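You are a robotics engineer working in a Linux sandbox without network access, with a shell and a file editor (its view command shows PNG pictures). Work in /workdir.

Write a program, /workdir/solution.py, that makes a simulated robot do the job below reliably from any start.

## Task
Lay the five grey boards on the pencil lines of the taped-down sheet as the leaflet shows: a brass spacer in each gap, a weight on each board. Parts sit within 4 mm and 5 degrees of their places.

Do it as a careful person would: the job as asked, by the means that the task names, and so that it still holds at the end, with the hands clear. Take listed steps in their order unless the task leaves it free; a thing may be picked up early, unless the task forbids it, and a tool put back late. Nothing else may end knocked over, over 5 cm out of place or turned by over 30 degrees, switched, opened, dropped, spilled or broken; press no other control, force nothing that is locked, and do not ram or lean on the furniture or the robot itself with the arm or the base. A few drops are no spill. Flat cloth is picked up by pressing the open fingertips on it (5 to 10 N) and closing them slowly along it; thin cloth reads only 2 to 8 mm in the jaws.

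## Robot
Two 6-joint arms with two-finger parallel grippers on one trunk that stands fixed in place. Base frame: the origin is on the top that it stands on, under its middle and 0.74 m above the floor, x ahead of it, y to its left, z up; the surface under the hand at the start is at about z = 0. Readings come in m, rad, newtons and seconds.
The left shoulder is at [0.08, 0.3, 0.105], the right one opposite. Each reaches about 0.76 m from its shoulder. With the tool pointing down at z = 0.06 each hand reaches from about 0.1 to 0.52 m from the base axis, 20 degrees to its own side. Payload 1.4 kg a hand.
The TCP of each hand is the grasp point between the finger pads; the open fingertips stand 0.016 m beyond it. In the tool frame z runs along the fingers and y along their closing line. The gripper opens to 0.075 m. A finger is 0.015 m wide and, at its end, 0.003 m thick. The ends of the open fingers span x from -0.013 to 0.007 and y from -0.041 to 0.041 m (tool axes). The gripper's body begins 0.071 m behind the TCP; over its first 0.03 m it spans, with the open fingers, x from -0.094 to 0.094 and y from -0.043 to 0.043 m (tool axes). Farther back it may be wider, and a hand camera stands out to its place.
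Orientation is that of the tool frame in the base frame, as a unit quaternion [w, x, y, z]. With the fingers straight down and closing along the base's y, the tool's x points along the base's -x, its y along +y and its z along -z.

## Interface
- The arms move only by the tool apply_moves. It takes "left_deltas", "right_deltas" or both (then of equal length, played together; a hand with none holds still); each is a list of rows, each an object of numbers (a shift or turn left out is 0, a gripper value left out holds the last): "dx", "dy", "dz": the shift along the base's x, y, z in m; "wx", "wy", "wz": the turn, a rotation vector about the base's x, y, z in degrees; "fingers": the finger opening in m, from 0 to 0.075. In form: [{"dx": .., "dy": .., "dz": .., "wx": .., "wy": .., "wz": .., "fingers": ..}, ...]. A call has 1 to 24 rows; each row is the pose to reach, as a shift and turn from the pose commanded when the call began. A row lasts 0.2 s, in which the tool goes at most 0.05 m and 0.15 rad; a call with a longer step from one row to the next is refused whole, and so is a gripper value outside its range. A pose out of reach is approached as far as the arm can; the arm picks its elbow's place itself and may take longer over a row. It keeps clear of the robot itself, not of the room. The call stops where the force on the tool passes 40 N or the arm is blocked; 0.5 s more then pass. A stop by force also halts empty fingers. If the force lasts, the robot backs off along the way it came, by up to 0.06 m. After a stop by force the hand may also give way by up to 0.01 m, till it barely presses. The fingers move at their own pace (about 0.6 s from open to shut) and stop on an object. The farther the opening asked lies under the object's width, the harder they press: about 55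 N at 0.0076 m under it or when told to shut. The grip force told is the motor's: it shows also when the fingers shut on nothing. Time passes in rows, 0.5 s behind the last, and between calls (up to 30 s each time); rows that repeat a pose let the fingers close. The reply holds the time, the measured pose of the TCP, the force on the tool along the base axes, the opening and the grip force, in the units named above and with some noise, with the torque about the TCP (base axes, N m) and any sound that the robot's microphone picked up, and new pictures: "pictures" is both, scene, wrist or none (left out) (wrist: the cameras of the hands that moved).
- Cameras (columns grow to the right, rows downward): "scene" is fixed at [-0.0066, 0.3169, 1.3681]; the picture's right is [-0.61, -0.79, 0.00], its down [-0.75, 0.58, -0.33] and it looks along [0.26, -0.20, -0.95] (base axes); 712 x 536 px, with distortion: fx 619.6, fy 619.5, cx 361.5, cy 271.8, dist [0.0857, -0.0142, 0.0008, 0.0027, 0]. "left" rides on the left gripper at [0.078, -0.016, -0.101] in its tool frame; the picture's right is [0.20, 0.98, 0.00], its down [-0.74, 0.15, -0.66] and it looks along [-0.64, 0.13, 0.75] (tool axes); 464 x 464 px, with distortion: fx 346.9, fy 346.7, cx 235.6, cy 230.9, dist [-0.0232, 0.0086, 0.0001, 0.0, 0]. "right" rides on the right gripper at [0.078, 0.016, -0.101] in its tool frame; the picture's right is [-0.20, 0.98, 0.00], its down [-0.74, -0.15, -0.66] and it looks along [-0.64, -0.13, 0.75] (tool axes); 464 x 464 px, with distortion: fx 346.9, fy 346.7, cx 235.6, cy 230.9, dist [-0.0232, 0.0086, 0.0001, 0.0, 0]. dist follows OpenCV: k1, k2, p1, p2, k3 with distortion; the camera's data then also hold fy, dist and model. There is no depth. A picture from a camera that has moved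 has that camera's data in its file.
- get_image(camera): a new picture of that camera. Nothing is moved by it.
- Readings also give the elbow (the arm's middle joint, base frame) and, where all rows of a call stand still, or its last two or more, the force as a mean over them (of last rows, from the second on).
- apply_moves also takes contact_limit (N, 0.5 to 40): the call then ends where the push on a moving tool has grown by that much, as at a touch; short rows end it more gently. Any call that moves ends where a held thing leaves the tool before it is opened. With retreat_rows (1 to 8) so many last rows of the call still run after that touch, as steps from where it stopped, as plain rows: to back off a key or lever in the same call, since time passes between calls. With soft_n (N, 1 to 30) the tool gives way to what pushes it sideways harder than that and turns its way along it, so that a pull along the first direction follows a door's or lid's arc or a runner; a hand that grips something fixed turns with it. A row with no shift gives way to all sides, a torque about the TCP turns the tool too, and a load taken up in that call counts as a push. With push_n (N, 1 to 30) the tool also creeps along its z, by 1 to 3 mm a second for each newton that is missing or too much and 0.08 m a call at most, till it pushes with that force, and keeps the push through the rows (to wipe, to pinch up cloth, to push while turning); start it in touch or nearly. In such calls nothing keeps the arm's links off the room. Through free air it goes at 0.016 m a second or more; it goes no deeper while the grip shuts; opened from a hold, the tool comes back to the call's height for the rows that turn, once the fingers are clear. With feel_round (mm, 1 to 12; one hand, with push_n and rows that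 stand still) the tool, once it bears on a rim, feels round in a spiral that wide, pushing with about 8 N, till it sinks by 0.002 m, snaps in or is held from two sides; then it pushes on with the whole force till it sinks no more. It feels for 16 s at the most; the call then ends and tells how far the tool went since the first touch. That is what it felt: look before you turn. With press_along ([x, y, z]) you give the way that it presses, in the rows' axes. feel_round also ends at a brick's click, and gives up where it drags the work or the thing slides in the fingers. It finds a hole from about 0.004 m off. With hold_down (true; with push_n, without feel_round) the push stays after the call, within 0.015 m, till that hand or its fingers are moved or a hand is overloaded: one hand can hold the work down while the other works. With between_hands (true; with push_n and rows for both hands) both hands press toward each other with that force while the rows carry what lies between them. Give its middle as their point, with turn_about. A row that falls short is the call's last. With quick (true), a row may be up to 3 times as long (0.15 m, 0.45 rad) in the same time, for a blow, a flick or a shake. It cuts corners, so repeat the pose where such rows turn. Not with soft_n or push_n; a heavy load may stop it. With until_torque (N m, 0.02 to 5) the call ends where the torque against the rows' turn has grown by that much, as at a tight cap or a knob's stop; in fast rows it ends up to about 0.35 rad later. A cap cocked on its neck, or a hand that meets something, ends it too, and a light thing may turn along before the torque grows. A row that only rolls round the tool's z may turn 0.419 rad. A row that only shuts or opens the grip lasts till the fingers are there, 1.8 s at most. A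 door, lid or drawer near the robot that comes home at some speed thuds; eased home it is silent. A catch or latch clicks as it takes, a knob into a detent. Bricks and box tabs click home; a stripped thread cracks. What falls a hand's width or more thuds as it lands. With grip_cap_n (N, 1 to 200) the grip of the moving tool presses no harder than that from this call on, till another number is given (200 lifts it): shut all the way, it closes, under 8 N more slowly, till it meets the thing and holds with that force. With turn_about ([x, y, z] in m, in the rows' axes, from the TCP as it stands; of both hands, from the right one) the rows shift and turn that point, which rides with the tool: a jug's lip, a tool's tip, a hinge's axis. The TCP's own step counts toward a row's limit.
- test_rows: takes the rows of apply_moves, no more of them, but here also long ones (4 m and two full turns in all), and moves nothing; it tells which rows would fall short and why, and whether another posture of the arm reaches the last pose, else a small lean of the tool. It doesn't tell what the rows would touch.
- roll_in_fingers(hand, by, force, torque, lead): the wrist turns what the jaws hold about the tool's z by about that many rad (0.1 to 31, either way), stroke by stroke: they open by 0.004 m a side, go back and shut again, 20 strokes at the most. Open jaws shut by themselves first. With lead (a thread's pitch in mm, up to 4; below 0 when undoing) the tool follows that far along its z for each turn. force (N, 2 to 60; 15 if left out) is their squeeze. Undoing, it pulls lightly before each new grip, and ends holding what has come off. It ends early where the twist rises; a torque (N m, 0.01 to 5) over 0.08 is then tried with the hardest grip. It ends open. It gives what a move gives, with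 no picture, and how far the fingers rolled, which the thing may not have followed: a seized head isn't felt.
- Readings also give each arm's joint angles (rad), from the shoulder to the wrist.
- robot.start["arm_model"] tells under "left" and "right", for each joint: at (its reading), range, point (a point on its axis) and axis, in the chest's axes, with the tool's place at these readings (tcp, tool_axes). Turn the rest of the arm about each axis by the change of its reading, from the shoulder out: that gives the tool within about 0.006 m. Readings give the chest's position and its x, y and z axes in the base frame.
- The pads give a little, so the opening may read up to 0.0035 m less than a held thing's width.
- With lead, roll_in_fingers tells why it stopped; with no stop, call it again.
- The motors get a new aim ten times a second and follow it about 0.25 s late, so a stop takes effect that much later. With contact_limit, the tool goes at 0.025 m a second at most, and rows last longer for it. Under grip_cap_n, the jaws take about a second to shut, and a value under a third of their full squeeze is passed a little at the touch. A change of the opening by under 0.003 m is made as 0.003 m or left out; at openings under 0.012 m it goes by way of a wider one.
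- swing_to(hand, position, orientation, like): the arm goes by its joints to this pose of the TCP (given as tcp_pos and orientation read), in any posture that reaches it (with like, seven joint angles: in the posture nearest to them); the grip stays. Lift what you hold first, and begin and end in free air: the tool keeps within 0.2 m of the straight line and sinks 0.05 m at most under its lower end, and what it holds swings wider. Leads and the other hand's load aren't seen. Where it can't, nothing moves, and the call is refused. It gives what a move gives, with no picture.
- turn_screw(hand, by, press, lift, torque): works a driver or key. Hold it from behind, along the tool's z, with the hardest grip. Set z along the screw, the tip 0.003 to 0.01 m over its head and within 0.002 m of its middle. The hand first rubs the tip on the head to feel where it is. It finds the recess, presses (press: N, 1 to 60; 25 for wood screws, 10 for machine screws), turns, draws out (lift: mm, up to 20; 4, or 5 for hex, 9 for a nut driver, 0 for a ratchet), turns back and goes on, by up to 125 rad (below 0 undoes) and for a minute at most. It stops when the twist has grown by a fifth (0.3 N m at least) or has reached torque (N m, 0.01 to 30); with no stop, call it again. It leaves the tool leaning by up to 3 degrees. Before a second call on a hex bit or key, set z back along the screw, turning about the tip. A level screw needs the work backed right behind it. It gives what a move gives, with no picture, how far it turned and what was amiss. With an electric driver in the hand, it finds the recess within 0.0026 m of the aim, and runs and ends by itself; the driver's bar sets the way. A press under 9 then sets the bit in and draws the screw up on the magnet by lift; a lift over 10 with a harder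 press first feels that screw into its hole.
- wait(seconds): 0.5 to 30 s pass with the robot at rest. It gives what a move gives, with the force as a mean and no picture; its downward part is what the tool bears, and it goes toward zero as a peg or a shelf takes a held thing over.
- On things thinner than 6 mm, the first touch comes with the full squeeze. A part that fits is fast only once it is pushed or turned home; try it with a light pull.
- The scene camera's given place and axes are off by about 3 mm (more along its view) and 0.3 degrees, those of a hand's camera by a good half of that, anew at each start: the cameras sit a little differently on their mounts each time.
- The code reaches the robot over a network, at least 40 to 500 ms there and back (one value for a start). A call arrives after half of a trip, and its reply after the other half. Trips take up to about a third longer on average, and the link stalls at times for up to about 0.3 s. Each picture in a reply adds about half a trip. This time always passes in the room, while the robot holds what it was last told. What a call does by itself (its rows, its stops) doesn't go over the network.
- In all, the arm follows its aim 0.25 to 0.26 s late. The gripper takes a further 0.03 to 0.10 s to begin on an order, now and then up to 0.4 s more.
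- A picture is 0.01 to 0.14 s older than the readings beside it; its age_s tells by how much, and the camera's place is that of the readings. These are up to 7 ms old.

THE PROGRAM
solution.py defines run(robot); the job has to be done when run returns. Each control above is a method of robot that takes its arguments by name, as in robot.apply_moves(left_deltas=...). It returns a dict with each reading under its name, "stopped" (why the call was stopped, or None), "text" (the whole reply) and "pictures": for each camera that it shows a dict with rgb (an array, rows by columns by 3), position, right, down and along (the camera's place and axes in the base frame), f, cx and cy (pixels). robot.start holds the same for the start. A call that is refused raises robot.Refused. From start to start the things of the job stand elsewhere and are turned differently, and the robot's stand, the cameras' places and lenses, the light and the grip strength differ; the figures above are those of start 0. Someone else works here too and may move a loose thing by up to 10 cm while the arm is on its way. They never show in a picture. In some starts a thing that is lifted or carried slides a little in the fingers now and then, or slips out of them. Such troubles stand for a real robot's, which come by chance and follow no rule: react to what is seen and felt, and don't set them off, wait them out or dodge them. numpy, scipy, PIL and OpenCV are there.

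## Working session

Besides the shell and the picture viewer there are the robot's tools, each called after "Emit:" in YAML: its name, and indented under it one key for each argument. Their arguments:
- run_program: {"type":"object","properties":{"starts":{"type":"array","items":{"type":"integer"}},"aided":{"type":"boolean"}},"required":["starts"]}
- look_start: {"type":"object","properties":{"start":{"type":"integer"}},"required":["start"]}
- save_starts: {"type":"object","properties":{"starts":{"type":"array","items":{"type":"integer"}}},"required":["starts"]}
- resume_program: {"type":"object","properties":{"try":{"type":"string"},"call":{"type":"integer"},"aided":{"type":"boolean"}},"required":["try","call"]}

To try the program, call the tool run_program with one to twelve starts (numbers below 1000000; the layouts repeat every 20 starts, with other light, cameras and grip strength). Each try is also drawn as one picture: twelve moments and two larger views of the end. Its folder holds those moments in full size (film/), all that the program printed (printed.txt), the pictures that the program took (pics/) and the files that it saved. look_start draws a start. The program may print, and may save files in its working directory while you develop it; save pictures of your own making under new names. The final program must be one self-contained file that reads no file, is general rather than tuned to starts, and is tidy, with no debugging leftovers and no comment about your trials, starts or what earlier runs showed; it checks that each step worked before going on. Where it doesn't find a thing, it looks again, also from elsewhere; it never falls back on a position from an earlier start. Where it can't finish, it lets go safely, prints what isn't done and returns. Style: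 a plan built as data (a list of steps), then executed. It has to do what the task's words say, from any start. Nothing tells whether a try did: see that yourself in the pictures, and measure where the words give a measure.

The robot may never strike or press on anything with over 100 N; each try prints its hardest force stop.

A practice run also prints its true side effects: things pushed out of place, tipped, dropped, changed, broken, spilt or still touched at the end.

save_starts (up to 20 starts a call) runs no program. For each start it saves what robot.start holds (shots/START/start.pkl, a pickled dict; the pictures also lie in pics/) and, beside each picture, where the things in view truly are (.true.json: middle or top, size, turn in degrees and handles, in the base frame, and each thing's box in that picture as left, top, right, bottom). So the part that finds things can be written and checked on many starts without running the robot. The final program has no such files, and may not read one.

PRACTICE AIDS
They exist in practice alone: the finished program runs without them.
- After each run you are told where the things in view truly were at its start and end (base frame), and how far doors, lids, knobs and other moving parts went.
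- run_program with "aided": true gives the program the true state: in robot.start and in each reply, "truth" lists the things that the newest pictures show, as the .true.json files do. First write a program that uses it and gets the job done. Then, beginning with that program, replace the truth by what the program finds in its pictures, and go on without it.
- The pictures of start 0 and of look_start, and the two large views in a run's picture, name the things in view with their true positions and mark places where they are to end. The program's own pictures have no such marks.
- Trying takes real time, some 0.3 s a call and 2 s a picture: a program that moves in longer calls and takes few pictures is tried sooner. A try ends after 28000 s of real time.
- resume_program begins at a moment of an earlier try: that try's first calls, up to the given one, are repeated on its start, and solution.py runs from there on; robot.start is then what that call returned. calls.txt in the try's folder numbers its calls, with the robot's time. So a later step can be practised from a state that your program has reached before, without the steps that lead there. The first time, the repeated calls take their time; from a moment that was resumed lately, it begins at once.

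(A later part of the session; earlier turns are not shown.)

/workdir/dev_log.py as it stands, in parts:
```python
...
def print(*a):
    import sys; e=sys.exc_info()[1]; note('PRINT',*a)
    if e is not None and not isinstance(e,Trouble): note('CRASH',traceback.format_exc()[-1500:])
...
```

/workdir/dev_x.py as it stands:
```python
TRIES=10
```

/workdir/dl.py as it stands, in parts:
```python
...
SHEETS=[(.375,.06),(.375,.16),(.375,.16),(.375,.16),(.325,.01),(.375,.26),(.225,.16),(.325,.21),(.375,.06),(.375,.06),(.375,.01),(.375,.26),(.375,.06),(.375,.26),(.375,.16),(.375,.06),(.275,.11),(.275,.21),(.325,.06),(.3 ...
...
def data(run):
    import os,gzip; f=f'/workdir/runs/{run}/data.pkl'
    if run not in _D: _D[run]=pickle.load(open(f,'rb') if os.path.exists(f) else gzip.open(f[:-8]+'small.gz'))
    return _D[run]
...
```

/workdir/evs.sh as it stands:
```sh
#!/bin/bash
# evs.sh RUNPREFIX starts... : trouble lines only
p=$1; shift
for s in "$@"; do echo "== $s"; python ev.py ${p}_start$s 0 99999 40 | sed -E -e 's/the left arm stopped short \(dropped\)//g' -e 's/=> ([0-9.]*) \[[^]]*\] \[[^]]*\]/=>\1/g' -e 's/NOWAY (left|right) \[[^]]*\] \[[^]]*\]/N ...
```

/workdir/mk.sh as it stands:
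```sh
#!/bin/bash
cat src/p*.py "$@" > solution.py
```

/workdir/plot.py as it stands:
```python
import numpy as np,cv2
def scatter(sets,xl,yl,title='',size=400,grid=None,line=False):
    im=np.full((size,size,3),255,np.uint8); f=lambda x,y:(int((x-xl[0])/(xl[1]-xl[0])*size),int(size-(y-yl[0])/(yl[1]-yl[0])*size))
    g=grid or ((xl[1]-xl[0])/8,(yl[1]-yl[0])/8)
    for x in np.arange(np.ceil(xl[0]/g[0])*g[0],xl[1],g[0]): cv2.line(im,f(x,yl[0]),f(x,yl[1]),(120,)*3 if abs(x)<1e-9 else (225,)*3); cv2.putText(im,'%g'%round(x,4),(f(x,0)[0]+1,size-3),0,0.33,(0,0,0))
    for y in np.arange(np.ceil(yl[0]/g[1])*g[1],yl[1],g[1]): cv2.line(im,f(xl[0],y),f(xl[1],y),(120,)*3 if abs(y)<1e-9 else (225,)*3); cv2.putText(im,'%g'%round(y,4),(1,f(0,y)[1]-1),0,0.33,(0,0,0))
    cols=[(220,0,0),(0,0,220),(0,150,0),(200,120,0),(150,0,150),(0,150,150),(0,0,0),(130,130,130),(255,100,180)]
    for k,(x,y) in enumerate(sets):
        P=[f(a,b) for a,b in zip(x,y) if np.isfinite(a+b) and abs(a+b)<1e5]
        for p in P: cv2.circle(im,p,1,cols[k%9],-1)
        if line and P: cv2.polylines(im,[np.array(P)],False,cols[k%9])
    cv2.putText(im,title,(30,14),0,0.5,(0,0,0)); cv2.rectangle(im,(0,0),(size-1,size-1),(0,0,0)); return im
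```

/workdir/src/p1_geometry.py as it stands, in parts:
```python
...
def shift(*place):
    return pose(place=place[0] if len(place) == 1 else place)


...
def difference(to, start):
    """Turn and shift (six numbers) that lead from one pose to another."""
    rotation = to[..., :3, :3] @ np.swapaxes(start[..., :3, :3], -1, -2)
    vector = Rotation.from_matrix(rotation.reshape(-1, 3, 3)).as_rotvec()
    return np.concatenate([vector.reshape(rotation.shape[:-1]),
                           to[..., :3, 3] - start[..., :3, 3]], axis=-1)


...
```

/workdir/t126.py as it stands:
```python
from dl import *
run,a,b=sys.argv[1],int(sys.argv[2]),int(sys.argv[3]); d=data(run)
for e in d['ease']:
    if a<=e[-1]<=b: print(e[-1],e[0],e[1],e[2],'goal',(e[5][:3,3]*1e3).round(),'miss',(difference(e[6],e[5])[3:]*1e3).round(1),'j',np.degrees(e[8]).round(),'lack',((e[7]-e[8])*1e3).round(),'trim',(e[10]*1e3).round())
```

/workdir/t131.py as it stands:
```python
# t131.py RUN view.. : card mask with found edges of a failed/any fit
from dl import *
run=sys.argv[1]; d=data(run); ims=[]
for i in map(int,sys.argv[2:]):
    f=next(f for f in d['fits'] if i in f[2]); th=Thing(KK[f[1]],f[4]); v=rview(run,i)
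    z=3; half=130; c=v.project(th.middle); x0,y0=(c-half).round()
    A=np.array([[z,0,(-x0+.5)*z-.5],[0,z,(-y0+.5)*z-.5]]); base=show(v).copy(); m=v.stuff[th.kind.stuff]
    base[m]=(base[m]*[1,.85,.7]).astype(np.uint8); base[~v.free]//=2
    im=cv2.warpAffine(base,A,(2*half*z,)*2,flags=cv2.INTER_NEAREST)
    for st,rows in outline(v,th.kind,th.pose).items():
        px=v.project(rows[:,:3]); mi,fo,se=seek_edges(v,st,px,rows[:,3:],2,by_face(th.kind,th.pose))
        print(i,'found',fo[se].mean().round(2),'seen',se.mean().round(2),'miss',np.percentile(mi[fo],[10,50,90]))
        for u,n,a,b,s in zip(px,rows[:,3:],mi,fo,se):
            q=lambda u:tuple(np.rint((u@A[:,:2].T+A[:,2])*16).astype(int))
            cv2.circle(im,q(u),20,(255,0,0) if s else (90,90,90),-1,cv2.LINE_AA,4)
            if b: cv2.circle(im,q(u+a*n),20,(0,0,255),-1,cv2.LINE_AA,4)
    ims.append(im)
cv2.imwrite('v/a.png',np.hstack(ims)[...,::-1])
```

```bash
cd /workdir && export OMP_NUM_THREADS=1 && ./mk.sh dev_log.py dev_r.py dev_x.py; echo "UPTO=10" >> solution.py; python -c "import solution"; (python t96.py 0 20 2 > o1.txt & python t96.py 1 20 2 > o2.txt; wait); cat o1.txt o2.txt | sort -n | cut -c1-170
```

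```text
0  fboR22 lweR2 lwaL114[472. 300.] lwaL89[470. 391.] swaL100[315. 306.] swaL110[316. 389.] sspL4 sspR4 sspR9 sspL28 sweR3 sweR3 sweR3 sweR3 16s
1  fboR14 lweL1 lwaL116[472. 410.] lwaL87[471. 483.] swaL97[320. 401.] swaL111[324. 492.] sspL3 sspL4 sspR8 sspR20 sweL2 sweL6 sweR3 sweR3 17s
2  fboR14 lweL3 lwaL113[472. 400.] lwaL89[472. 490.] swaL94[327. 396.] swaL110[322. 490.] sspL3 sspL4 sspR4 sspL8 sweL1 sweL3 sweR3 sweR3 17s
3  fboR14 lwe- lwaL113[472. 400.] lwaL89[472. 490.] swaL99[313. 405.] swaL111[314. 492.] sspL5 sspL8 ssp- ssp- sweL2 sweR6 swe- swe- 9s
4  fboR11 lweR1 lwaL114[422. 250.] lwaL90[419. 344.] swaL93[279. 243.] swaL112[279. 346.] sspR3 sspR3 sspR3 sspR3 sweR3 sweR3 sweR3 sweR3 17s
5  fboR10 lweL2 lwaL113[472. 498.] lwaL91[469. 592.] swaL93[332. 495.] swaL110[324. 586.] sspL3 sspL10 sspR22 sspL54 sweL1 sweL2 sweL3 sweR5 17s
6  fboR8 lweR2 lwaL113[322. 400.] lwaL90[322. 490.] swaL101[167. 406.] swaL114[172. 490.] sspL3 sspR10 sspR3 sspR19L3 sweL1 sweL3 sweR1 sweR3 26s
7  fboR9 lweL2 lwaL113[419. 451.] lwaL88[429. 533.] swaL96[272. 450.] swaL109[279. 535.] sspL3 sspL8 sspR5 sspL9 sweL1 sweL2 sweR2 sweR3 20s
8  fboR22 lweR3 lwaL114[464. 305.] lwaL87[469. 385.] swaL97[322. 300.] swaL108[324. 382.] sspL4 sspR10 ssp- ssp- sweR3 sweL4 swe- swe- 10s
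9  fboR22 lweR2 lwaL115[465. 306.] lwaL88[471. 385.] swaL99[327. 309.] swaL111[318. 394.] sspR4 sspR5 sspR4 sspR34 sweL2 sweL2 sweR1 swe- 14s
10  fboR16 lweR3 lwaL114[470. 248.] lwaL89[472. 340.] swaL98[322. 248.] swaL109[326. 336.] sspR4 sspR7 sspR11 sspR16 sweR2 sweR2 sweR2 sweR5 16s
11  fboR10 lweL2 lwaL114[472. 500.] lwaL93[476. 593.] swaL95[312. 491.] swaL109[318. 585.] sspL3 sspL3 sspL5 sspR17L2 sweL1 sweL1 sweL3 sweR12 28s
12  fboR22 lweR2 lwaL114[472. 300.] lwaL87[471. 383.] swaL97[330. 306.] swaL110[322. 390.] sspR4 sspR4 sspR3 sspR23 sweR3 sweR3 sweR2 sweR3 18s
13  fboR10 lweL2 lwaL114[467. 503.] lwaL90[478. 583.] swaL96[321. 499.] swaL109[330. 584.] sspL4 sspL4 sspL10 sspR36 sweL2 sweL1 sweR3 sweR8 17s
14  fboR14 lweL1 lwaL113[472. 400.] lwaL89[472. 490.] swaL96[322. 400.] swaL109[329. 485.] sspL4 sspL6 sspR4 sspR30 sweL2 sweL3 sweR2 sweR3 17s
15  fboR22 lweR3 lwaL113[467. 299.] lwaL90[472. 392.] swaL100[319. 308.] swaL110[327. 388.] sspR4 sspR4 sspR3 sspR5 sweL2 sweR3 sweR2 sweR2 18s
16  fboR9 lweR2 lwaL113[369. 352.] lwaL88[366. 438.] swaL100[215. 353.] swaL113[218. 448.] sspL3 sspL4 sspR5 sspR14 sweR2 sweR3 sweR1 sweR2 20s
17  fboR8 lweR3 lwaL113[372. 450.] lwaL89[372. 540.] swaL98[220. 457.] swaL113[222. 540.] sspL3 sspL3 sspR4 sspL12 sweL2 sweL2 sweR2 sweR4 19s
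18  fboR13 lweR2 lwaL113[422. 300.] lwaL89[419. 391.] swaL94[278. 298.] swaL110[275. 389.] sspR3 sspR4 sspL5 sspL16 sweR2 sweR2 sweR3 sweR3 16s
19  fboR10 lweL2 lwaL114[465. 505.] lwaL91[472. 590.] swaL95[320. 497.] swaL111[322. 590.] sspL3 sspL3 sspL4 sspL5 sweL2 sweL3 sweR3 sweR4 17s
```

Emit:
resume_program:
  try: "040_start213"
  call: 247
  aided: true

```text
start 213: the program ran to its end; ended at 880 s after 122 calls; force stops 0; side effects: none; picture: runs/042_start213/film.png
truly, at the start (base frame, m): grey floor board middle [0.515, -0.1, 0.061], turned 0.0 degrees; long wall board middle [0.478, 0.583, 0.021], turned -93.0 degrees; long wall board middle [0.467, 0.503, 0.021], turned -88.0 degrees; short wall board middle [0.33, 0.584, 0.021], turned -94.0 degrees; short wall board middle [0.321, 0.499, 0.021], turned -87.0 degrees; brass spacer middle [0.693, -0.102, 0.012], turned -66.0 degrees; brass spacer middle [0.106, -0.099, 0.012], turned -34.0 degrees; brass spacer middle [0.422, -0.098, 0.012], turned -61.0 degrees; brass spacer middle [0.317, -0.127, 0.021], turned -26.0 degrees; large iron weight middle [0.492, 0.04, 0.022], turned 157.0 degrees; small iron weight middle [0.395, 0.056, 0.022], turned 139.0 degrees; small iron weight middle [0.16, 0.153, 0.022], turned -180.0 degrees; small iron weight middle [0.643, -0.027, 0.022], turned 41.0 degrees; small iron weight middle [0.388, -0.173, 0.022], turned -172.0 degrees; six-sided bottom board middle [0.33, -0.275, 0.059], turned -180.0 degrees; pressing pad middle [0.465, -0.275, 0.015], turned -90.0 degrees
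truly, at the end (base frame, m):
```

```bash
cd /workdir && export OMP_NUM_THREADS=1 && python ev.py 042_start213 0 1000 150 | cut -c1-400 | head -20; cat dev_d.py; python - <<'E'
from dl import *
d=data('042_start213')
for t in d['views'][-1]['truth']:
    if 'board' in t['name']: print(t['name'],t['centre'],t['yaw'])
E
```

```text
247 lowaR: Lc158t40w50 l0(.91,2mm,0°) !the left fingers met something stock15 !PRINT fallen long wall [504.3 522.9 25.0] t0
267 lowaR: Lc188t30w50 l6(.87,1mm,0°) w49.1 p8(.23,1mm,1°) p9(.29,1mm,1°) put l10(.86,1mm,1°) => 0.48 [-0.8 0.1 0.2] [-0.3 -0.3 -0.3]
291 lowaL: Lc68t30w50 l12(.91,1mm,0°) w49.5 p14(.78,1mm,1°) p15(.48,0mm,0°) p15(.58,2mm,1°) put l16(.84,2mm,2°) => 0.46 [1.8 -0.8 -0.1] [1.5 -0.4 0.2]
314 shwaF: Lc125t0w50 l18(.83,3mm,0°) w49.5 p20(.74,1mm,0°) p21(.82,0mm,0°) put l22(.85,2mm,1°) => 0.50 [-1.9 0.6 -0.1] [0.7 0.3 0.3]
337 shwaN: Lc116t10w50 l24(.94,2mm,0°) w49.3 p26(.65,0mm,0°) p27(.85,0mm,0°) put l28(.89,1mm,1°) => 0.53 [1.2 -0.2 0.2] [-0.1 -0.5 0.4]
359 REVIEW stock15 flagged !PRINT All steps are done. END 33 views
UPTO=10; TRIES=9
_rng=np.random.default_rng(); _pick0=pick; _dropped=Counter()
def pick(room,move):
    r=_pick0(room,move)
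    key=len([t for t in room.things if t.laid])
    if r and move.thing.kind in WALLS and not _dropped[key] and not room.ground(move.thing.middle): _dropped[key]+=1; STATE['drop']=int(_rng.integers(3,14))
    return r
_ga=Spy.__getattr__
def _ga2(s,k):
    f=_ga(s,k)
    if k!='apply_moves': return f
    def g(**kw):
        if STATE.get('drop') is None: return f(**kw)
        key=[a for a in kw if a.endswith('_deltas')][0]; rows=kw[key]; n=min(STATE['drop'],max(len(rows)-3,0)); STATE['drop']=None
        rows=[dict(r,fingers=0.075) if i>=n else r for i,r in enumerate(rows[:n+3])]
        r=dict(f(**{key:rows})); note('PRINT DROP',n); r['stopped']='dropped'; return r
    return g
Spy.__getattr__=_ga2
```

```bash
cd /workdir && export OMP_NUM_THREADS=1 && cp -r src old/src_0104f && ./mk.sh dev_log.py dev_x.py; python -c "import solution"; rm -f runs/0[0-2]*/data.pkl.bak; df -h . | tail -1
```

```text
/dev/vda        252G  9.9G   72G  13% /
```

Emit:
run_program:
  starts: [212,214,218,222,224,230,240,247]
  aided: true

```text
start 212: the program ran to its end; ended at 1282 s after 603 calls; force stops 0; side effects: none; picture: runs/043_start212/film.png
truly, at the start (base frame, m): grey floor board middle [0.515, -0.3, 0.061], turned 0.0 degrees; long wall board middle [0.471, 0.383, 0.021], turned -84.0 degrees; long wall board middle [0.472, 0.3, 0.021], turned -92.0 degrees; short wall board middle [0.322, 0.39, 0.021], turned -91.0 degrees; short wall board middle [0.33, 0.306, 0.021], turned -83.0 degrees; brass spacer middle [0.337, -0.143, 0.021], turned -22.0 degrees; brass spacer middle [0.315, -0.212, 0.019], turned -90.0 degrees; brass spacer middle [0.338, -0.286, 0.021], turned 37.0 degrees; brass spacer middle [0.186, -0.287, 0.012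], turned 18.0 degrees; large iron weight middle [0.444, -0.193, 0.022], turned 10.0 degrees; small iron weight middle [0.447, -0.393, 0.022], turned 177.0 degrees; small iron weight middle [0.622, -0.289, 0.022], turned -141.0 degrees; small iron weight middle [0.426, -0.309, 0.022], turned -118.0 degrees; small iron weight middle [0.292, -0.372, 0.022], turned 30.0 degrees; six-sided bottom board middle [0.33, -0.475, 0.059], turned -180.0 degrees; pressing pad middle [0.465, -0.475, 0.015], turned -90.0 degrees
truly, at the end (base frame, m): grey floor board middle [0.376, 0.059, 0.013], turned -90.0 degrees; long wall board middle [0.375, 0.148, 0.013], turned -90.0 degrees; long wall board middle [0.376, -0.028, 0.013], turned -90.0 degrees; short wall board middle [0.279, 0.059, 0.013], turned -180.0 degrees; short wall board middle [0.473, 0.061, 0.013], turned -180.0 degrees; brass spacer middle [0.446, 0.06, 0.024], turned 0.0 degrees; brass spacer middle [0.374, 0.001, 0.024], turned -89.0 degrees; brass spacer middle [0.375, 0.12, 0.024], turned 90.0 degrees; brass spacer middle [0.307, 0.06, 0.024], turned 0.0 degrees; large iron weight middle [0.375, 0.06, 0.036], turned 21.0 degrees; small iron weight middle [0.475, 0.06, 0.036], turned -101.0 degrees; small iron weight middle [0.277, 0.061, 0.036], turned -42.0 degrees; small iron weight middle [0.374, 0.149, 0.036], turned -88.0 degrees; small iron weight middle [0.375, -0.03, 0.036], turned 33.0 degrees; six-sided bottom board middle [0.33, -0.475, 0.059], turned -180.0 degrees; small wall board middle [0.31, -0.615, 0.029], turned -90.0 degrees

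start 214: the program ran to its end; ended at 1313 s after 643 calls; force stops 0; side effects: none; picture: runs/043_start214/film.png
truly, at the start (base frame, m): grey floor board middle [0.515, -0.2, 0.061], turned 0.0 degrees; long wall board middle [0.472, 0.49, 0.021], turned -88.0 degrees; long wall board middle [0.472, 0.4, 0.021], turned -92.0 degrees; short wall board middle [0.329, 0.485, 0.021], turned -90.0 degrees; short wall board middle [0.322, 0.4, 0.021], turned -87.0 degrees; brass spacer middle [0.313, -0.017, 0.02], turned 113.0 degrees; brass spacer middle [0.374, -0.093, 0.014], turned -163.0 degrees; brass spacer middle [0.624, -0.101, 0.012], turned -118.0 degrees; brass spacer middle [0.421, -0.235, 0.012], turned 109.0 degrees; large iron weight middle [0.214, -0.106, 0.022], turned -170.0 degrees; small iron weight middle [0.431, -0.043, 0.022], turned 153.0 degrees; small iron weight middle [0.427, -0.167, 0.022], turned 73.0 degrees; small iron weight middle [0.495, -0.057, 0.022], turned 57.0 degrees; small iron weight middle [0.561, -0.283, 0.022], turned 160.0 degrees; six-sided bottom board middle [0.33, -0.375, 0.059], turned -180.0 degrees; pressing pad middle [0.465, -0.375, 0.015], turned -90.0 degrees
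truly, at the end (base frame, m): grey floor board middle [0.376, 0.159, 0.013], turned -90.0 degrees; long wall board middle [0.375, 0.247, 0.013], turned -90.0 degrees; long wall board middle [0.376, 0.073, 0.013], turned -90.0 degrees; short wall board middle [0.473, 0.159, 0.013], turned -180.0 degrees; brass spacer middle [0.446, 0.161, 0.024], turned -180.0 degrees; brass spacer middle [0.376, 0.217, 0.024], turned -90.0 degrees; brass spacer middle [0.306, 0.162, 0.024], turned 0.0 degrees; brass spacer middle [0.375, 0.101, 0.024], turned 90.0 degrees; large iron weight middle [0.376, 0.16, 0.036], turned -163.0 degrees; small iron weight middle [0.474, 0.161, 0.036], turned -171.0 degrees; small iron weight middle [0.374, 0.072, 0.036], turned 89.0 degrees; small iron weight middle [0.377, 0.248, 0.036], turned 55.0 degrees; small wall board middle [0.31, -0.515, 0.029], turned -90.0 degrees; six-sided bottom board middle [0.33, -0.375, 0.059], turned -180.0 degrees; small wall board middle [0.346, -0.515, 0.029], turned -90.0 degrees; small wall board middle [0.382, -0.515, 0.029], turned -90.0 degrees

start 218: the program ran to its end; ended at 1634 s after 628 calls; force stops 0; side effects: none; picture: runs/043_start218/film.png
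truly, at the start (base frame, m): grey floor board middle [0.465, -0.3, 0.061], turned 0.0 degrees; long wall board middle [0.419, 0.391, 0.021], turned -96.0 degrees; long wall board middle [0.422, 0.3, 0.021], turned -92.0 degrees; short wall board middle [0.275, 0.389, 0.021], turned -99.0 degrees; short wall board middle [0.278, 0.298, 0.021], turned -81.0 degrees; brass spacer middle [0.148, -0.227, 0.012], turned -147.0 degrees; brass spacer middle [0.193, -0.196, 0.009], turned -2.0 degrees; brass spacer middle [0.31, -0.286, 0.02], turned 95.0 degrees; brass spacer middle [0.489, -0.187, 0.012], turned -85.0 degrees; large iron weight middle [0.353, -0.347, 0.022], turned 107.0 degrees; small iron weight middle [0.38, -0.208, 0.022], turned 128.0 degrees; small iron weight middle [0.418, -0.35, 0.022], turned 174.0 degrees; small iron weight middle [0.617, -0.342, 0.022], turned -172.0 degrees; small iron weight middle [0.624, -0.212, 0.022], turned 162.0 degrees; pressing pad middle [0.415, -0.475, 0.015], turned -90.0 degrees; leaflet middle [0.6, 0.08, 0.133], turned -91.0 degrees
truly, at the end (base frame, m): grey floor board middle [0.324, 0.061, 0.013], turned -90.0 degrees; long wall board middle [0.324, 0.147, 0.013], turned -90.0 degrees; long wall board middle [0.325, -0.028, 0.013], turned -90.0 degrees; short wall board middle [0.226, 0.06, 0.013], turned -180.0 degrees; short wall board middle [0.421, 0.061, 0.013], turned -180.0 degrees; brass spacer middle [0.325, 0.003, 0.024], turned -89.0 degrees; brass spacer middle [0.256, 0.059, 0.024], turned 0.0 degrees; brass spacer middle [0.392, 0.06, 0.024], turned -180.0 degrees; brass spacer middle [0.325, 0.119, 0.024], turned -90.0 degrees; large iron weight middle [0.324, 0.061, 0.036], turned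 132.0 degrees; small iron weight middle [0.325, 0.149, 0.036], turned -161.0 degrees; small iron weight middle [0.423, 0.06, 0.036], turned -128.0 degrees; small iron weight middle [0.324, -0.029, 0.036], turned -170.0 degrees; small iron weight middle [0.224, 0.06, 0.036], turned -165.0 degrees; six-sided bottom board middle [0.28, -0.475, 0.059], turned -180.0 degrees; small wall board middle [0.26, -0.615, 0.029], turned -90.0 degrees

start 222: the program ran to its end; ended at 1074 s after 512 calls; force stops 0; side effects: none; picture: runs/043_start222/film.png
truly, at the start (base frame, m): grey floor board middle [0.515, -0.2, 0.061], turned 0.0 degrees; long wall board middle [0.472, 0.49, 0.021], turned -88.0 degrees; long wall board middle [0.472, 0.4, 0.021], turned -92.0 degrees; short wall board middle [0.322, 0.49, 0.021], turned -91.0 degrees; short wall board middle [0.327, 0.396, 0.021], turned -92.0 degrees; brass spacer middle [0.442, -0.244, 0.012], turned 53.0 degrees; brass spacer middle [0.11, -0.135, 0.012], turned 141.0 degrees; brass spacer middle [0.297, -0.018, 0.014], turned -100.0 degrees; brass spacer middle [0.212, -0.037, 0.012], turned -44.0 degrees; large iron weight middle [0.492, -0.059, 0.022], turned -100.0 degrees; small iron weight middle [0.408, -0.137, 0.022], turned -115.0 degrees; small iron weight middle [0.598, -0.109, 0.022], turned 178.0 degrees; small iron weight middle [0.623, -0.248, 0.022], turned -71.0 degrees; small iron weight middle [0.128, -0.009, 0.022], turned 86.0 degrees; six-sided bottom board middle [0.33, -0.375, 0.059], turned -180.0 degrees; pressing pad middle [0.465, -0.375, 0.015], turned -90.0 degrees
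truly, at the end (base frame, m): grey floor board middle [0.375, 0.159, 0.013], turned -90.0 degrees; long wall board middle [0.374, 0.246, 0.013], turned -90.0 degrees; long wall board middle [0.374, 0.071, 0.013], turned -90.0 degrees; short wall board middle [0.277, 0.161, 0.013], turned -180.0 degrees; short wall board middle [0.473, 0.16, 0.013], turned -180.0 degrees; brass spacer middle [0.307, 0.162, 0.024], turned -180.0 degrees; brass spacer middle [0.374, 0.217, 0.024], turned -90.0 degrees; brass spacer middle [0.376, 0.101, 0.024], turned -90.0 degrees; brass spacer middle [0.445, 0.16, 0.024], turned 1.0 degrees; large iron weight middle [0.377, 0.16, 0.036], turned -104.0 degrees; small iron weight middle [0.375, 0.248, 0.036], turned -113.0 degrees; small iron weight middle [0.276, 0.161, 0.036], turned -163.0 degrees; small iron weight middle [0.375, 0.072, 0.036], turned -63.0 degrees; small iron weight middle [0.475, 0.162, 0.036], turned -60.0 degrees; small wall board middle [0.31, -0.515, 0.029], turned -90.0 degrees; six-sided bottom board middle [0.33, -0.375, 0.059], turned -180.0 degrees

start 224: the program ran to its end; ended at 1054 s after 506 calls; force stops 0; side effects: none; picture: runs/043_start224/film.png
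truly, at the start (base frame, m): grey floor board middle [0.465, -0.35, 0.061], turned 0.0 degrees; long wall board middle [0.419, 0.344, 0.021], turned -92.0 degrees; long wall board middle [0.422, 0.25, 0.021], turned -92.0 degrees; short wall board middle [0.279, 0.346, 0.021], turned -87.0 degrees; short wall board middle [0.279, 0.243, 0.021], turned -88.0 degrees; brass spacer middle [0.425, -0.226, 0.012], turned 3.0 degrees; brass spacer middle [0.522, -0.235, 0.012], turned 149.0 degrees; brass spacer middle [0.539, -0.342, 0.012], turned 83.0 degrees; brass spacer middle [0.399, -0.409, 0.012], turned -1.0 degrees; large iron weight middle [0.367, -0.282, 0.022], turned 84.0 degrees; small iron weight middle [0.621, -0.322, 0.022], turned -77.0 degrees; small iron weight middle [0.623, -0.231, 0.022], turned 63.0 degrees; small iron weight middle [0.158, -0.375, 0.022], turned 100.0 degrees; pressing pad middle [0.415, -0.525, 0.015], turned -90.0 degrees; six-sided bottom board middle [0.28, -0.525, 0.059], turned -180.0 degrees; leaflet middle [0.594, 0.04, 0.133], turned -90.0 degrees
truly, at the end (base frame, m): grey floor board middle [0.325, 0.01, 0.013], turned -90.0 degrees; long wall board middle [0.325, 0.099, 0.013], turned -90.0 degrees; long wall board middle [0.325, -0.078, 0.013], turned -90.0 degrees; short wall board middle [0.228, 0.012, 0.013], turned 180.0 degrees; short wall board middle [0.423, 0.01, 0.013], turned 180.0 degrees; brass spacer middle [0.325, 0.069, 0.024], turned -90.0 degrees; brass spacer middle [0.325, -0.048, 0.024], turned 90.0 degrees; brass spacer middle [0.256, 0.011, 0.024], turned 180.0 degrees; brass spacer middle [0.394, 0.009, 0.024], turned 180.0 degrees; large iron weight middle [0.324, 0.011, 0.036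], turned 83.0 degrees; small iron weight middle [0.423, 0.012, 0.036], turned -86.0 degrees; small iron weight middle [0.325, -0.078, 0.036], turned -77.0 degrees; small iron weight middle [0.226, 0.012, 0.036], turned 58.0 degrees; small iron weight middle [0.324, 0.1, 0.036], turned 124.0 degrees; six-sided bottom board middle [0.28, -0.525, 0.059], turned -180.0 degrees; small wall board middle [0.26, -0.665, 0.029], turned -90.0 degrees

start 230: the program ran to its end; ended at 1660 s after 679 calls; force stops 0; side effects: none; picture: runs/043_start230/film.png
truly, at the start (base frame, m): grey floor board middle [0.515, -0.35, 0.061], turned 0.0 degrees; long wall board middle [0.472, 0.34, 0.021], turned -88.0 degrees; long wall board middle [0.47, 0.248, 0.021], turned -96.0 degrees; short wall board middle [0.326, 0.336, 0.021], turned -85.0 degrees; short wall board middle [0.322, 0.248, 0.021], turned -80.0 degrees; brass spacer middle [0.336, -0.166, 0.009], turned 104.0 degrees; brass spacer middle [0.169, -0.114, 0.012], turned 42.0 degrees; brass spacer middle [0.391, -0.428, 0.012], turned -71.0 degrees; brass spacer middle [0.189, -0.375, 0.012], turned -126.0 degrees; large iron weight middle [0.586, -0.241, 0.022], turned 57.0 degrees; small iron weight middle [0.683, -0.296, 0.022], turned -47.0 degrees; small iron weight middle [0.555, -0.43, 0.022], turned 170.0 degrees; small iron weight middle [0.463, -0.172, 0.022], turned -140.0 degrees; small iron weight middle [0.442, -0.23, 0.022], turned -124.0 degrees; six-sided bottom board middle [0.33, -0.525, 0.059], turned -180.0 degrees; pressing pad middle [0.465, -0.525, 0.015], turned -90.0 degrees
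truly, at the end (base frame, m): grey floor board middle [0.374, 0.011, 0.013], turned -90.0 degrees; long wall board middle [0.374, 0.098, 0.013], turned -90.0 degrees; long wall board middle [0.376, -0.077, 0.013], turned -90.0 degrees; short wall board middle [0.473, 0.008, 0.013], turned -180.0 degrees; short wall board middle [0.276, 0.01, 0.013], turned 180.0 degrees; brass spacer middle [0.305, 0.011, 0.024], turned -180.0 degrees; brass spacer middle [0.376, 0.069, 0.024], turned -90.0 degrees; brass spacer middle [0.443, 0.012, 0.024], turned 0.0 degrees; brass spacer middle [0.375, -0.049, 0.024], turned -90.0 degrees; large iron weight middle [0.373, 0.008, 0.036], turned 63.0 degrees; small iron weight middle [0.376, -0.079, 0.036], turned 178.0 degrees; small iron weight middle [0.474, 0.009, 0.036], turned -136.0 degrees; small iron weight middle [0.374, 0.097, 0.036], turned -111.0 degrees; six-sided bottom board middle [0.33, -0.525, 0.059], turned -180.0 degrees; small wall board middle [0.31, -0.665, 0.029], turned -90.0 degrees; small wall board middle [0.346, -0.665, 0.029], turned -90.0 degrees

start 240: the program ran to its end; ended at 1589 s after 623 calls; force stops 0; side effects: none; picture: runs/043_start240/film.png
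truly, at the start (base frame, m): grey floor board middle [0.515, -0.3, 0.061], turned 0.0 degrees; long wall board middle [0.47, 0.391, 0.021], turned -90.0 degrees; long wall board middle [0.472, 0.3, 0.021], turned -92.0 degrees; short wall board middle [0.316, 0.389, 0.021], turned -95.0 degrees; short wall board middle [0.315, 0.306, 0.021], turned -92.0 degrees; brass spacer middle [0.366, -0.197, 0.019], turned 102.0 degrees; brass spacer middle [0.35, -0.116, 0.012], turned -90.0 degrees; brass spacer middle [0.25, -0.217, 0.016], turned -139.0 degrees; brass spacer middle [0.158, -0.242, 0.012], turned 124.0 degrees; large iron weight middle [0.442, -0.179, 0.022], turned 1.0 degrees; small iron weight middle [0.383, -0.362, 0.022], turned 47.0 degrees; small iron weight middle [0.58, -0.19, 0.022], turned -31.0 degrees; small iron weight middle [0.441, -0.283, 0.022], turned -69.0 degrees; small iron weight middle [0.589, -0.29, 0.022], turned -124.0 degrees; six-sided bottom board middle [0.33, -0.475, 0.059], turned -180.0 degrees; pressing pad middle [0.465, -0.475, 0.015], turned -90.0 degrees
truly, at the end (base frame, m): grey floor board middle [0.377, 0.06, 0.013], turned -90.0 degrees; long wall board middle [0.375, 0.147, 0.013], turned -90.0 degrees; long wall board middle [0.375, -0.028, 0.013], turned -90.0 degrees; short wall board middle [0.277, 0.059, 0.013], turned -180.0 degrees; short wall board middle [0.473, 0.059, 0.013], turned -180.0 degrees; brass spacer middle [0.445, 0.059, 0.024], turned -180.0 degrees; brass spacer middle [0.375, 0.0, 0.024], turned -90.0 degrees; brass spacer middle [0.373, 0.118, 0.024], turned 90.0 degrees; brass spacer middle [0.306, 0.058, 0.024], turned -180.0 degrees; large iron weight middle [0.373, 0.061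, 0.036], turned 15.0 degrees; small iron weight middle [0.383, -0.362, 0.022], turned 47.0 degrees; small iron weight middle [0.58, -0.19, 0.022], turned -31.0 degrees; small iron weight middle [0.441, -0.283, 0.022], turned -69.0 degrees; small iron weight middle [0.589, -0.29, 0.022], turned -124.0 degrees; six-sided bottom board middle [0.33, -0.475, 0.059], turned -180.0 degrees; small wall board middle [0.31, -0.615, 0.029], turned -90.0 degrees

start 247: the program ran to its end; ended at 1262 s after 556 calls; force stops 0; side effects: none; picture: runs/043_start247/film.png
truly, at the start (base frame, m): grey floor board middle [0.465, -0.15, 0.061], turned 0.0 degrees; long wall board middle [0.429, 0.533, 0.021], turned -86.0 degrees; long wall board middle [0.419, 0.451, 0.021], turned -96.0 degrees; short wall board middle [0.279, 0.535, 0.021], turned -84.0 degrees; short wall board middle [0.272, 0.45, 0.021], turned -87.0 degrees; brass spacer middle [0.171, 0.037, 0.012], turned -100.0 degrees; brass spacer middle [0.152, -0.081, 0.012], turned 55.0 degrees; brass spacer middle [0.317, -0.087, 0.012], turned -180.0 degrees; brass spacer middle [0.549, -0.101, 0.012], turned -123.0 degrees; large iron weight middle [0.438, -0.038, 0.022], turned -102.0 degrees; small iron weight middle [0.372, -0.147, 0.022], turned -1.0 degrees; small iron weight middle [0.357, -0.086, 0.022], turned -133.0 degrees; small iron weight middle [0.35, 0.018, 0.022], turned 8.0 degrees; small iron weight middle [0.29, -0.219, 0.022], turned 168.0 degrees; pressing pad middle [0.415, -0.325, 0.015], turned -90.0 degrees; six-sided bottom board middle [0.28, -0.325, 0.059], turned -180.0 degrees
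truly, at the end (base frame, m): grey floor board middle [0.325, 0.209, 0.013], turned -90.0 degrees; long wall board middle [0.325, 0.298, 0.013], turned -89.0 degrees; long wall board middle [0.325, 0.122, 0.013], turned -90.0 degrees; short wall board middle [0.228, 0.21, 0.013], turned -180.0 degrees; short wall board middle [0.423, 0.21, 0.013], turned -180.0 degrees; brass spacer middle [0.395, 0.21, 0.024], turned 1.0 degrees; brass spacer middle [0.324, 0.151, 0.024], turned -90.0 degrees; brass spacer middle [0.325, 0.269, 0.024], turned -89.0 degrees; brass spacer middle [0.256, 0.209, 0.024], turned 1.0 degrees; large iron weight middle [0.325, 0.21, 0.036], turned -106.0 degrees; small iron weight middle [0.324, 0.121, 0.036], turned 34.0 degrees; small iron weight middle [0.426, 0.209, 0.036], turned -101.0 degrees; small iron weight middle [0.324, 0.299, 0.036], turned 6.0 degrees; small iron weight middle [0.225, 0.21, 0.036], turned -92.0 degrees; small wall board middle [0.26, -0.465, 0.029], turned -90.0 degrees; small wall board middle [0.296, -0.465, 0.029], turned -90.0 degrees
```

```bash
cd /workdir && export OMP_NUM_THREADS=1; python t74.py 043 2>&1 | head -8; W=260 ./evs.sh 043 212 214 218 222 224 230 247 2>&1 | grep -v "^[0-9]* REVIEW.*All steps" | tail -40; python ev.py 043_start240 270 1000 150 | cut -c1-330 | head -30
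```

```text
                fbom    lwem    lwar    lwal    swaf    swan    sspf    sspl    sspr    sspn    swef    swel    swer    swen
043_start212 1.4/1.4 0.0/0.3 2.2/2.2 2.0/1.7 2.2/3.1 1.0/0.9 3.0/2.5 2.0/1.5 1.4/1.5 0.0/0.3 1.0/0.7 1.0/0.5 1.0/1.2 1.4/2.2
043_start214 1.4/1.1 1.0/1.5 1.4/1.4 1.0/0.9 2.2/3.0 1.0/1.4 3.2/2.3 1.4/1.5 1.0/1.3 2.2/2.3 1.0/1.5 2.2/2.7 1.4/1.5 1.0/0.6
043_start218 1.4/1.0 1.4/1.3 2.0/2.2 1.4/1.0 1.0/1.8 3.0/2.7 1.0/1.6 1.0/0.7 1.0/0.9 1.4/1.8 1.0/0.5 0.0/0.7 1.0/0.4 2.0/1.9
043_start222 1.0/0.8 2.0/1.8 3.2/2.8 1.0/0.6 2.0/2.3 2.2/2.5 2.0/1.7 1.4/0.9 1.4/2.3 2.0/2.3 2.2/2.4 1.0/1.0 1.0/0.9 1.0/1.1
043_start224 0.0/1.1 1.4/1.4 2.0/1.9 3.0/2.5 2.0/1.5 2.2/1.7 1.4/1.1 1.0/1.0 0.0/0.6 1.4/0.8 2.2/2.5 1.4/1.3 1.0/1.4 2.0/2.4
043_start230 1.4/1.5 2.8/2.1 1.4/1.9 2.2/2.1 2.8/2.7 3.0/2.9 2.0/2.0 1.4/1.8 1.0/1.1 2.2/2.1 1.0/0.9 2.2/2.2 1.0/1.8 3.0/2.8
043_start247 1.0/0.9 0.0/0.2 2.0/1.8 2.0/1.8 2.0/2.3 1.0/0.9 2.0/2.0 1.0/1.0 1.4/1.8 1.4/1.5 2.2/2.4 1.0/0.6 1.0/1.2 1.0/0.7
== 212
256 shwaF: Lc123t0w50 l82(.94,1mm,0°) w49.5 <266 STOP stopped in row 16 (left hand): the > !arm stopped short (stopped in row 16 (left hand): the held th stock14
539 smweN: Rc3t39w18 l160(.92,1mm,1°) w16.9 <549 STOP stopped in row 10 (right hand): the> !arm stopped short (stopped in row 10 (right hand): the held  stock14
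== 214
== 218
447 spN: Lc8t25w12 l130(.44,3mm,9°) !the spacer gone stock14 l137(.84,2mm,0°) =>0.37
== 222
== 224
== 230
190 lowaR: Lc115t20w50 l67(.91,1mm,0°) w49.4 <201 STOP stopped in row 19 (left hand): the > !arm stopped short (stopped in row 19 (left hand): the held th stock13
455 spN: Lc43t45w26> l140(.80,2mm,2°) <466 STOP stopped in row 6 (left hand): the h> !arm stopped short (stopped in row 6 (left hand): the held thi stock14 l146(.83,1mm,7°) =>0.23
486 spN: Lc60t47w26> l148(.83,3mm,2°) <495 STOP stopped in row 6 (left hand): the h> !arm stopped short (stopped in row 6 (left hand): the held thi stock14
== 247
303 spL: Lc9t12w26 l98(.75,1mm,4°) w25.4 <313 STOP stopped in row 4 (left hand): the h> !arm stopped short (stopped in row 4 (left hand): the held thi stock14
419 smweF: Lc2t30w18 l130(.90,2mm,3°) <428 STOP stopped in row 6 (left hand): the h> !arm stopped short (stopped in row 6 (left hand): the held thi stock14 l136(.81,1mm,1°) =>0.44 l138(.84,2mm,4°) =>0.48
 w49.8 p90(.57,1mm,0°) p91(.82,0mm,0°) put l92(.83,1mm,0°) => 0.21 [-0.7 -0.4 0.2] [0.5 0.0 0.0]
286 REVIEW stock13 flagged
297 spF: Rc8t36w12 l99(.83,1mm,1°) w11.4 p101(.74,2mm,3°) p102(.79,0mm,1°) put l103(.89,1mm,3°) => 0.36 [0.7 -0.5 1.1] [1.0 2.4 1.9]
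318 spL: Rc6t18w12 l105(.94,1mm,2°) w11.7 p107(.80,2mm,0°) p108(.80,0mm,1°) put l109(.89,1mm,1°) => 0.16 [-0.6 -0.4 0.1] [1.3 0.7 0.2]
343 spR: Rc9t36w26 l111(.79,1mm,3°) w25.5 p113(.79,0mm,2°) p114(.86,1mm,0°) put l115(.91,1mm,1°) => 0.47 [-0.1 1.1 -0.5] [-0.2 1.0 -0.1]
366 spN: Lc35t48w12 l117(.84,1mm,2°) w11.4 p119(.48,1mm,1°) p119(.62,2mm,1°) p119(.56,2mm,3°) p119(.57,3mm,3°) p120(.72,1mm,1°) put l121(.88,4mm,5°) => 0.92 [3.5 -0.6 0.3] [-4.7 0.2 -0.3]
396 spN: Rc4t43w12 l123(.80,0mm,5°) w11.4 p125(.72,1mm,1°) p126(.73,0mm,1°) put l127(.89,3mm,3°) => 0.43 [-1.4 2.2 0.5] [2.5 -0.2 0.9]
420 REVIEW stock13 flagged 3 7 8 10 11 l134(.62,3mm,2°) => 1.08 [4.3 -0.7 -0.0] [0.8 -0.1 -1.1]
437 flboM: !no way was found to move a floor board stock13 l141(.65,1mm,1°) => 0.88 [3.5 -0.2 -0.3] [-0.4 -0.4 -0.9]
456 flboM: l143(.36,1mm,1°) !the floor board is not where it was thought to be stock13 l150(.65,0mm,1°) => 0.94 [3.7 -0.4 -0.2] [-0.6 -0.4 -0.4]
484 flboM: l152(.62,2mm,1°) pushL[100]t14 l154(.65,3mm,1°) => 0.85 [3.4 -0.1 0.0] [0.5 -0.5 0.4]
503 flboM: !no way was found to move a floor board stock13 l162(.64,1mm,1°) => 0.91 [3.6 -0.2 0.0] [0.5 -0.8 0.6]
523 flboM: l164(.57,1mm,1°) pushL[100]t14 l166(.63,2mm,2°) => 0.44 [1.7 -0.2 -0.1] [0.8 -0.9 0.9] l168(.77,1mm,0°) => 1.39 [1.8 3.5 -0.5] [0.3 -0.0 -0.4]
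546 shwaF: l170(.87,1mm,0°) pushL[010]t20 l172(.89,1mm,0°) => 0.43 [1.2 -0.5 0.3] [0.1 0.3 0.2] l174(.75,1mm,1°) => 0.40 [-1.1 1.2 0.3] [0.5 -0.0 0.3]
567 REVIEW stock13 flagged 7 10 11 13 3 l181(.60,2mm,0°) => 0.86 [3.4 -0.1 -0.0] [1.0 -0.7 0.9]
584 flboM: !no way was found to move a floor board stock13 l188(.64,1mm,1°) => 0.96 [3.9 -0.2 -0.3] [0.5 -0.4 0.5]
603 flboM: !no way was found to move a floor board stock13 l195(.61,1mm,1°) => 1.01 [4.0 -0.1 -0.4] [0.6 -0.3 0.6]
622 flboM: !no way was found to move a floor board !too many tries to lay floor board (middle). !lay floor board (middle), lay short wall (far), lay spacer (far), lay  END 197 views
```

```bash
cd /workdir && export OMP_NUM_THREADS=1 && python ev.py 043_start240 0 270 150 | cut -c1-200; python - <<'E'
from dl import *
run='043_start240'; d=data(run); last=None
print(difference(d['sheet'],shift(*SHEETS[0],.012))*1e3)
for i,e in enumerate(d['views']):
    c=[(t['centre'],t['yaw']) for t in e['truth'] if t['name'][:4]=='grey']
    if c and c!=last: print(i,e['call'],c); last=c
E
python t131.py 043_start240 134 135
```

```text
 stock13
104 flboM: Rc19t21w2 l47(.81,1mm,0°) w2.1 put l49(.86,6mm,1°) => 1.38 [0.7 5.5 0.2] [-0.3 0.2 -0.9]
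128 flboM: l51(.86,0mm,0°) pushL[010]t4 l53(.66,4mm,1°) => 0.94 [1.0 3.6 -0.1] [-0.3 0.4 -0.2]
147 flboM: l55(.77,1mm,1°) pushL[010]t0 l57(.77,1mm,0°) => 0.41 [1.6 0.5 0.1] [-0.3 0.2 0.0]
164 laweM: Rc2t20w18 l59(.89,2mm,1°) w17.1 p61(.87,1mm,0°) p62(.88,0mm,1°) put l63(.87,1mm,1°) => 0.31 [-1.1 0.7 0.1] [-0.1 0.5 -1.0]
186 lowaR: Lc117t30w50 l65(.93,2mm,0°) w49.5 p67(.57,1mm,0°) p68(.49,0mm,0°) put l69(.76,1mm,1°) => 0.49 [0.1 0.9 0.3] [0.4 -0.8 -0.3] stock13 !PRINT fallen long wall [471.2 391.4 22.6] t0
222 lowaL: Lc88t10w50 l76(.94,2mm,0°) w49.2 p78(.81,1mm,0°) p79(.75,0mm,0°) put l80(.84,1mm,1°) => 0.38 [0.9 -0.8 -0.1] [1.2 -0.0 -0.0]
244 shwaF: Lc124t0w50 l82(.94,1mm,0°) w49.8 p84(.80,0mm,0°) p85(.82,1mm,0°) put l86(.90,1mm,0°) => 0.35 [0.8 -0.8 -0.0] [0.1 0.2 -0.2]
265 shwaN: Lc110t1w50 l88(.94,1mm,1°)
[0. 0. 0. 2. 1. 0.]
0 3 [([0.515, -0.3, 0.061], 0.0)]
49 126 [([0.375, 0.065, 0.013], -91.0)]
53 145 [([0.375, 0.064, 0.013], -90.0)]
57 162 [([0.376, 0.06, 0.013], -90.0)]
125 410 [([0.379, 0.06, 0.013], -91.0)]
154 501 [([0.378, 0.06, 0.013], -90.0)]
166 540 [([0.377, 0.06, 0.013], -90.0)]
134 found 0.42 seen 0.67 miss [-0.71 -0.03  3.88]
135 found 0.35 seen 0.76 miss [-1.37  0.18  2.26]
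```

```bash
cd /workdir && export OMP_NUM_THREADS=1 && python t131.py 043_start240 188 189; awk '$1>=385 && $1<=420' runs/043_start240/events.txt | cut -c1-160; python t126.py 043_start240 380 420
```

```text
188 found 0.36 seen 0.81 miss [-0.33  0.09  3.18]
189 found 0.35 seen 0.76 miss [-1.02 -0.1   1.95]
  388    983   fit put spacer [120] 0.72 [0.0 0.8 -0.3] [-1.2 0.0 0.2]
  392    993   put
  396   1002   fit locate spacer [121, 122] 0.88 [0.6 3.5 0.3] [-0.2 -4.7 -0.3]
  396   1002   => fault 0.92 [3.5 -0.6 0.3] [-4.7 0.2 -0.3]
  396   1002 ADVANCE spacer (near)
  396   1002 MOVE spacer [310.1 64.5 18.5] right cost 4 tilt 43 w 0.012 final
  402   1019   fit locate spacer [123, 124] 0.80 [0.2 -0.2 -0.0] [0.6 5.1 -0.5]
  408   1035   picked, width 0.0114
  410   1038   fit put spacer [125] 0.72 [0.4 -0.3 -0.2] [0.4 0.8 0.1]
  412   1042   fit put spacer [126] 0.73 [0.3 -0.3 0.2] [0.3 0.5 0.0]
  416   1052   put
  420   1062   fit locate spacer [127, 128] 0.89 [-2.2 -1.4 0.5] [0.2 2.5 0.9]
  420   1062   => fault 0.43 [-1.4 2.2 0.5] [2.5 -0.2 0.9]
  420   1062 REVIEW
381 left pick 0.08 goal [ 172. -236.   54.] miss [-0.4 -2.2  1.8] j [ 70.  55.  45.  60.  44. -68.] lack [-1.  2.  2.  9.  0. -5.] trim [-0. -2. -4.  1. -2. -1.]
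384 left put 0.08 goal [310.  78.  54.] miss [-1.6 -1.1  0.5] j [ 26.  -3. 133.  19.  43. -52.] lack [-5.  3.  0. -1. -3. -3.] trim [-0. -1. -2.  0. -1. -0.]
385 left put 0.08 goal [310.  78.  54.] miss [1.  1.1 0.2] j [ 26.  -2. 133.  19.  43. -52.] lack [ 4. -2.  3. -4.  2.  4.] trim [-3.  1. -2. -0. -3. -2.]
386 left put 0.08 goal [310.  78.  54.] miss [1.9 0.6 0.4] j [ 26.  -2. 133.  19.  43. -52.] lack [ 3. -1.  2.  3.  1.  2.] trim [-1. -0. -0. -3. -2. -0.]
387 left put 0.08 goal [310.  78.  54.] miss [-0.5  0.6  0.2] j [ 26.  -3. 133.  19.  43. -52.] lack [ 2.  0.  1. -4.  5.  2.] trim [ 1. -1.  1. -1. -1.  1.]
389 left put 0.08 goal [310.  80.  44.] miss [ 0.3 -0.1  1.1] j [ 25.  -1. 133.  18.  42. -53.] lack [ 0.  2.  2. -1.  2. -0.] trim [ 2. -1.  1. -4.  2.  2.]
404 right pick 0.0 goal [311.  47.  48.] miss [-2.1 -0.7 -2.1] j [ 47.  14. 114.  16.  61. -27.] lack [-2.  1. -8.  4. -2. -7.] trim [ 0.  0. -0.  0.  0.  0.]
405 right pick 0.0 goal [311.  47.  48.] miss [ 0.1 -0.1 -0.6] j [ 46.  14. 113.  16.  61. -27.] lack [ 0. -1. -1.  2. -2.  1.] trim [-1.  0. -5.  3. -1. -4.]
406 right pick 0.0 goal [311.  56.  38.] miss [1.6 0.6 1.1] j [ 47.  16. 113.  14.  62. -26.] lack [ 2. -0.  3.  3.  2. -0.] trim [-1.  0. -6.  4. -2. -3.]
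408 right pick 0.08 goal [312.  56.  61.] miss [-1.1 -0.8 -1.5] j [ 47.  14. 110.  19.  61. -26.] lack [-0. -2.  0. -7. -1.  2.] trim [-1.  0. -6.  4. -2. -3.]
411 right put 0.08 goal [309.  53.  49.] miss [-1.3  0.4 -0.6] j [ 47.  15. 112.  16.  60. -28.] lack [-2. -1.  1. -3. -1. -1.] trim [-1.  0. -3.  2. -1. -2.]
413 right put 0.08 goal [309.  52.  38.] miss [-0.4 -0.4  1.5] j [ 47.  15. 114.  13.  59. -28.] lack [ 2.  7. -5.  4.  3. -0.] trim [-2. -1. -2.  0. -2. -2.]
```

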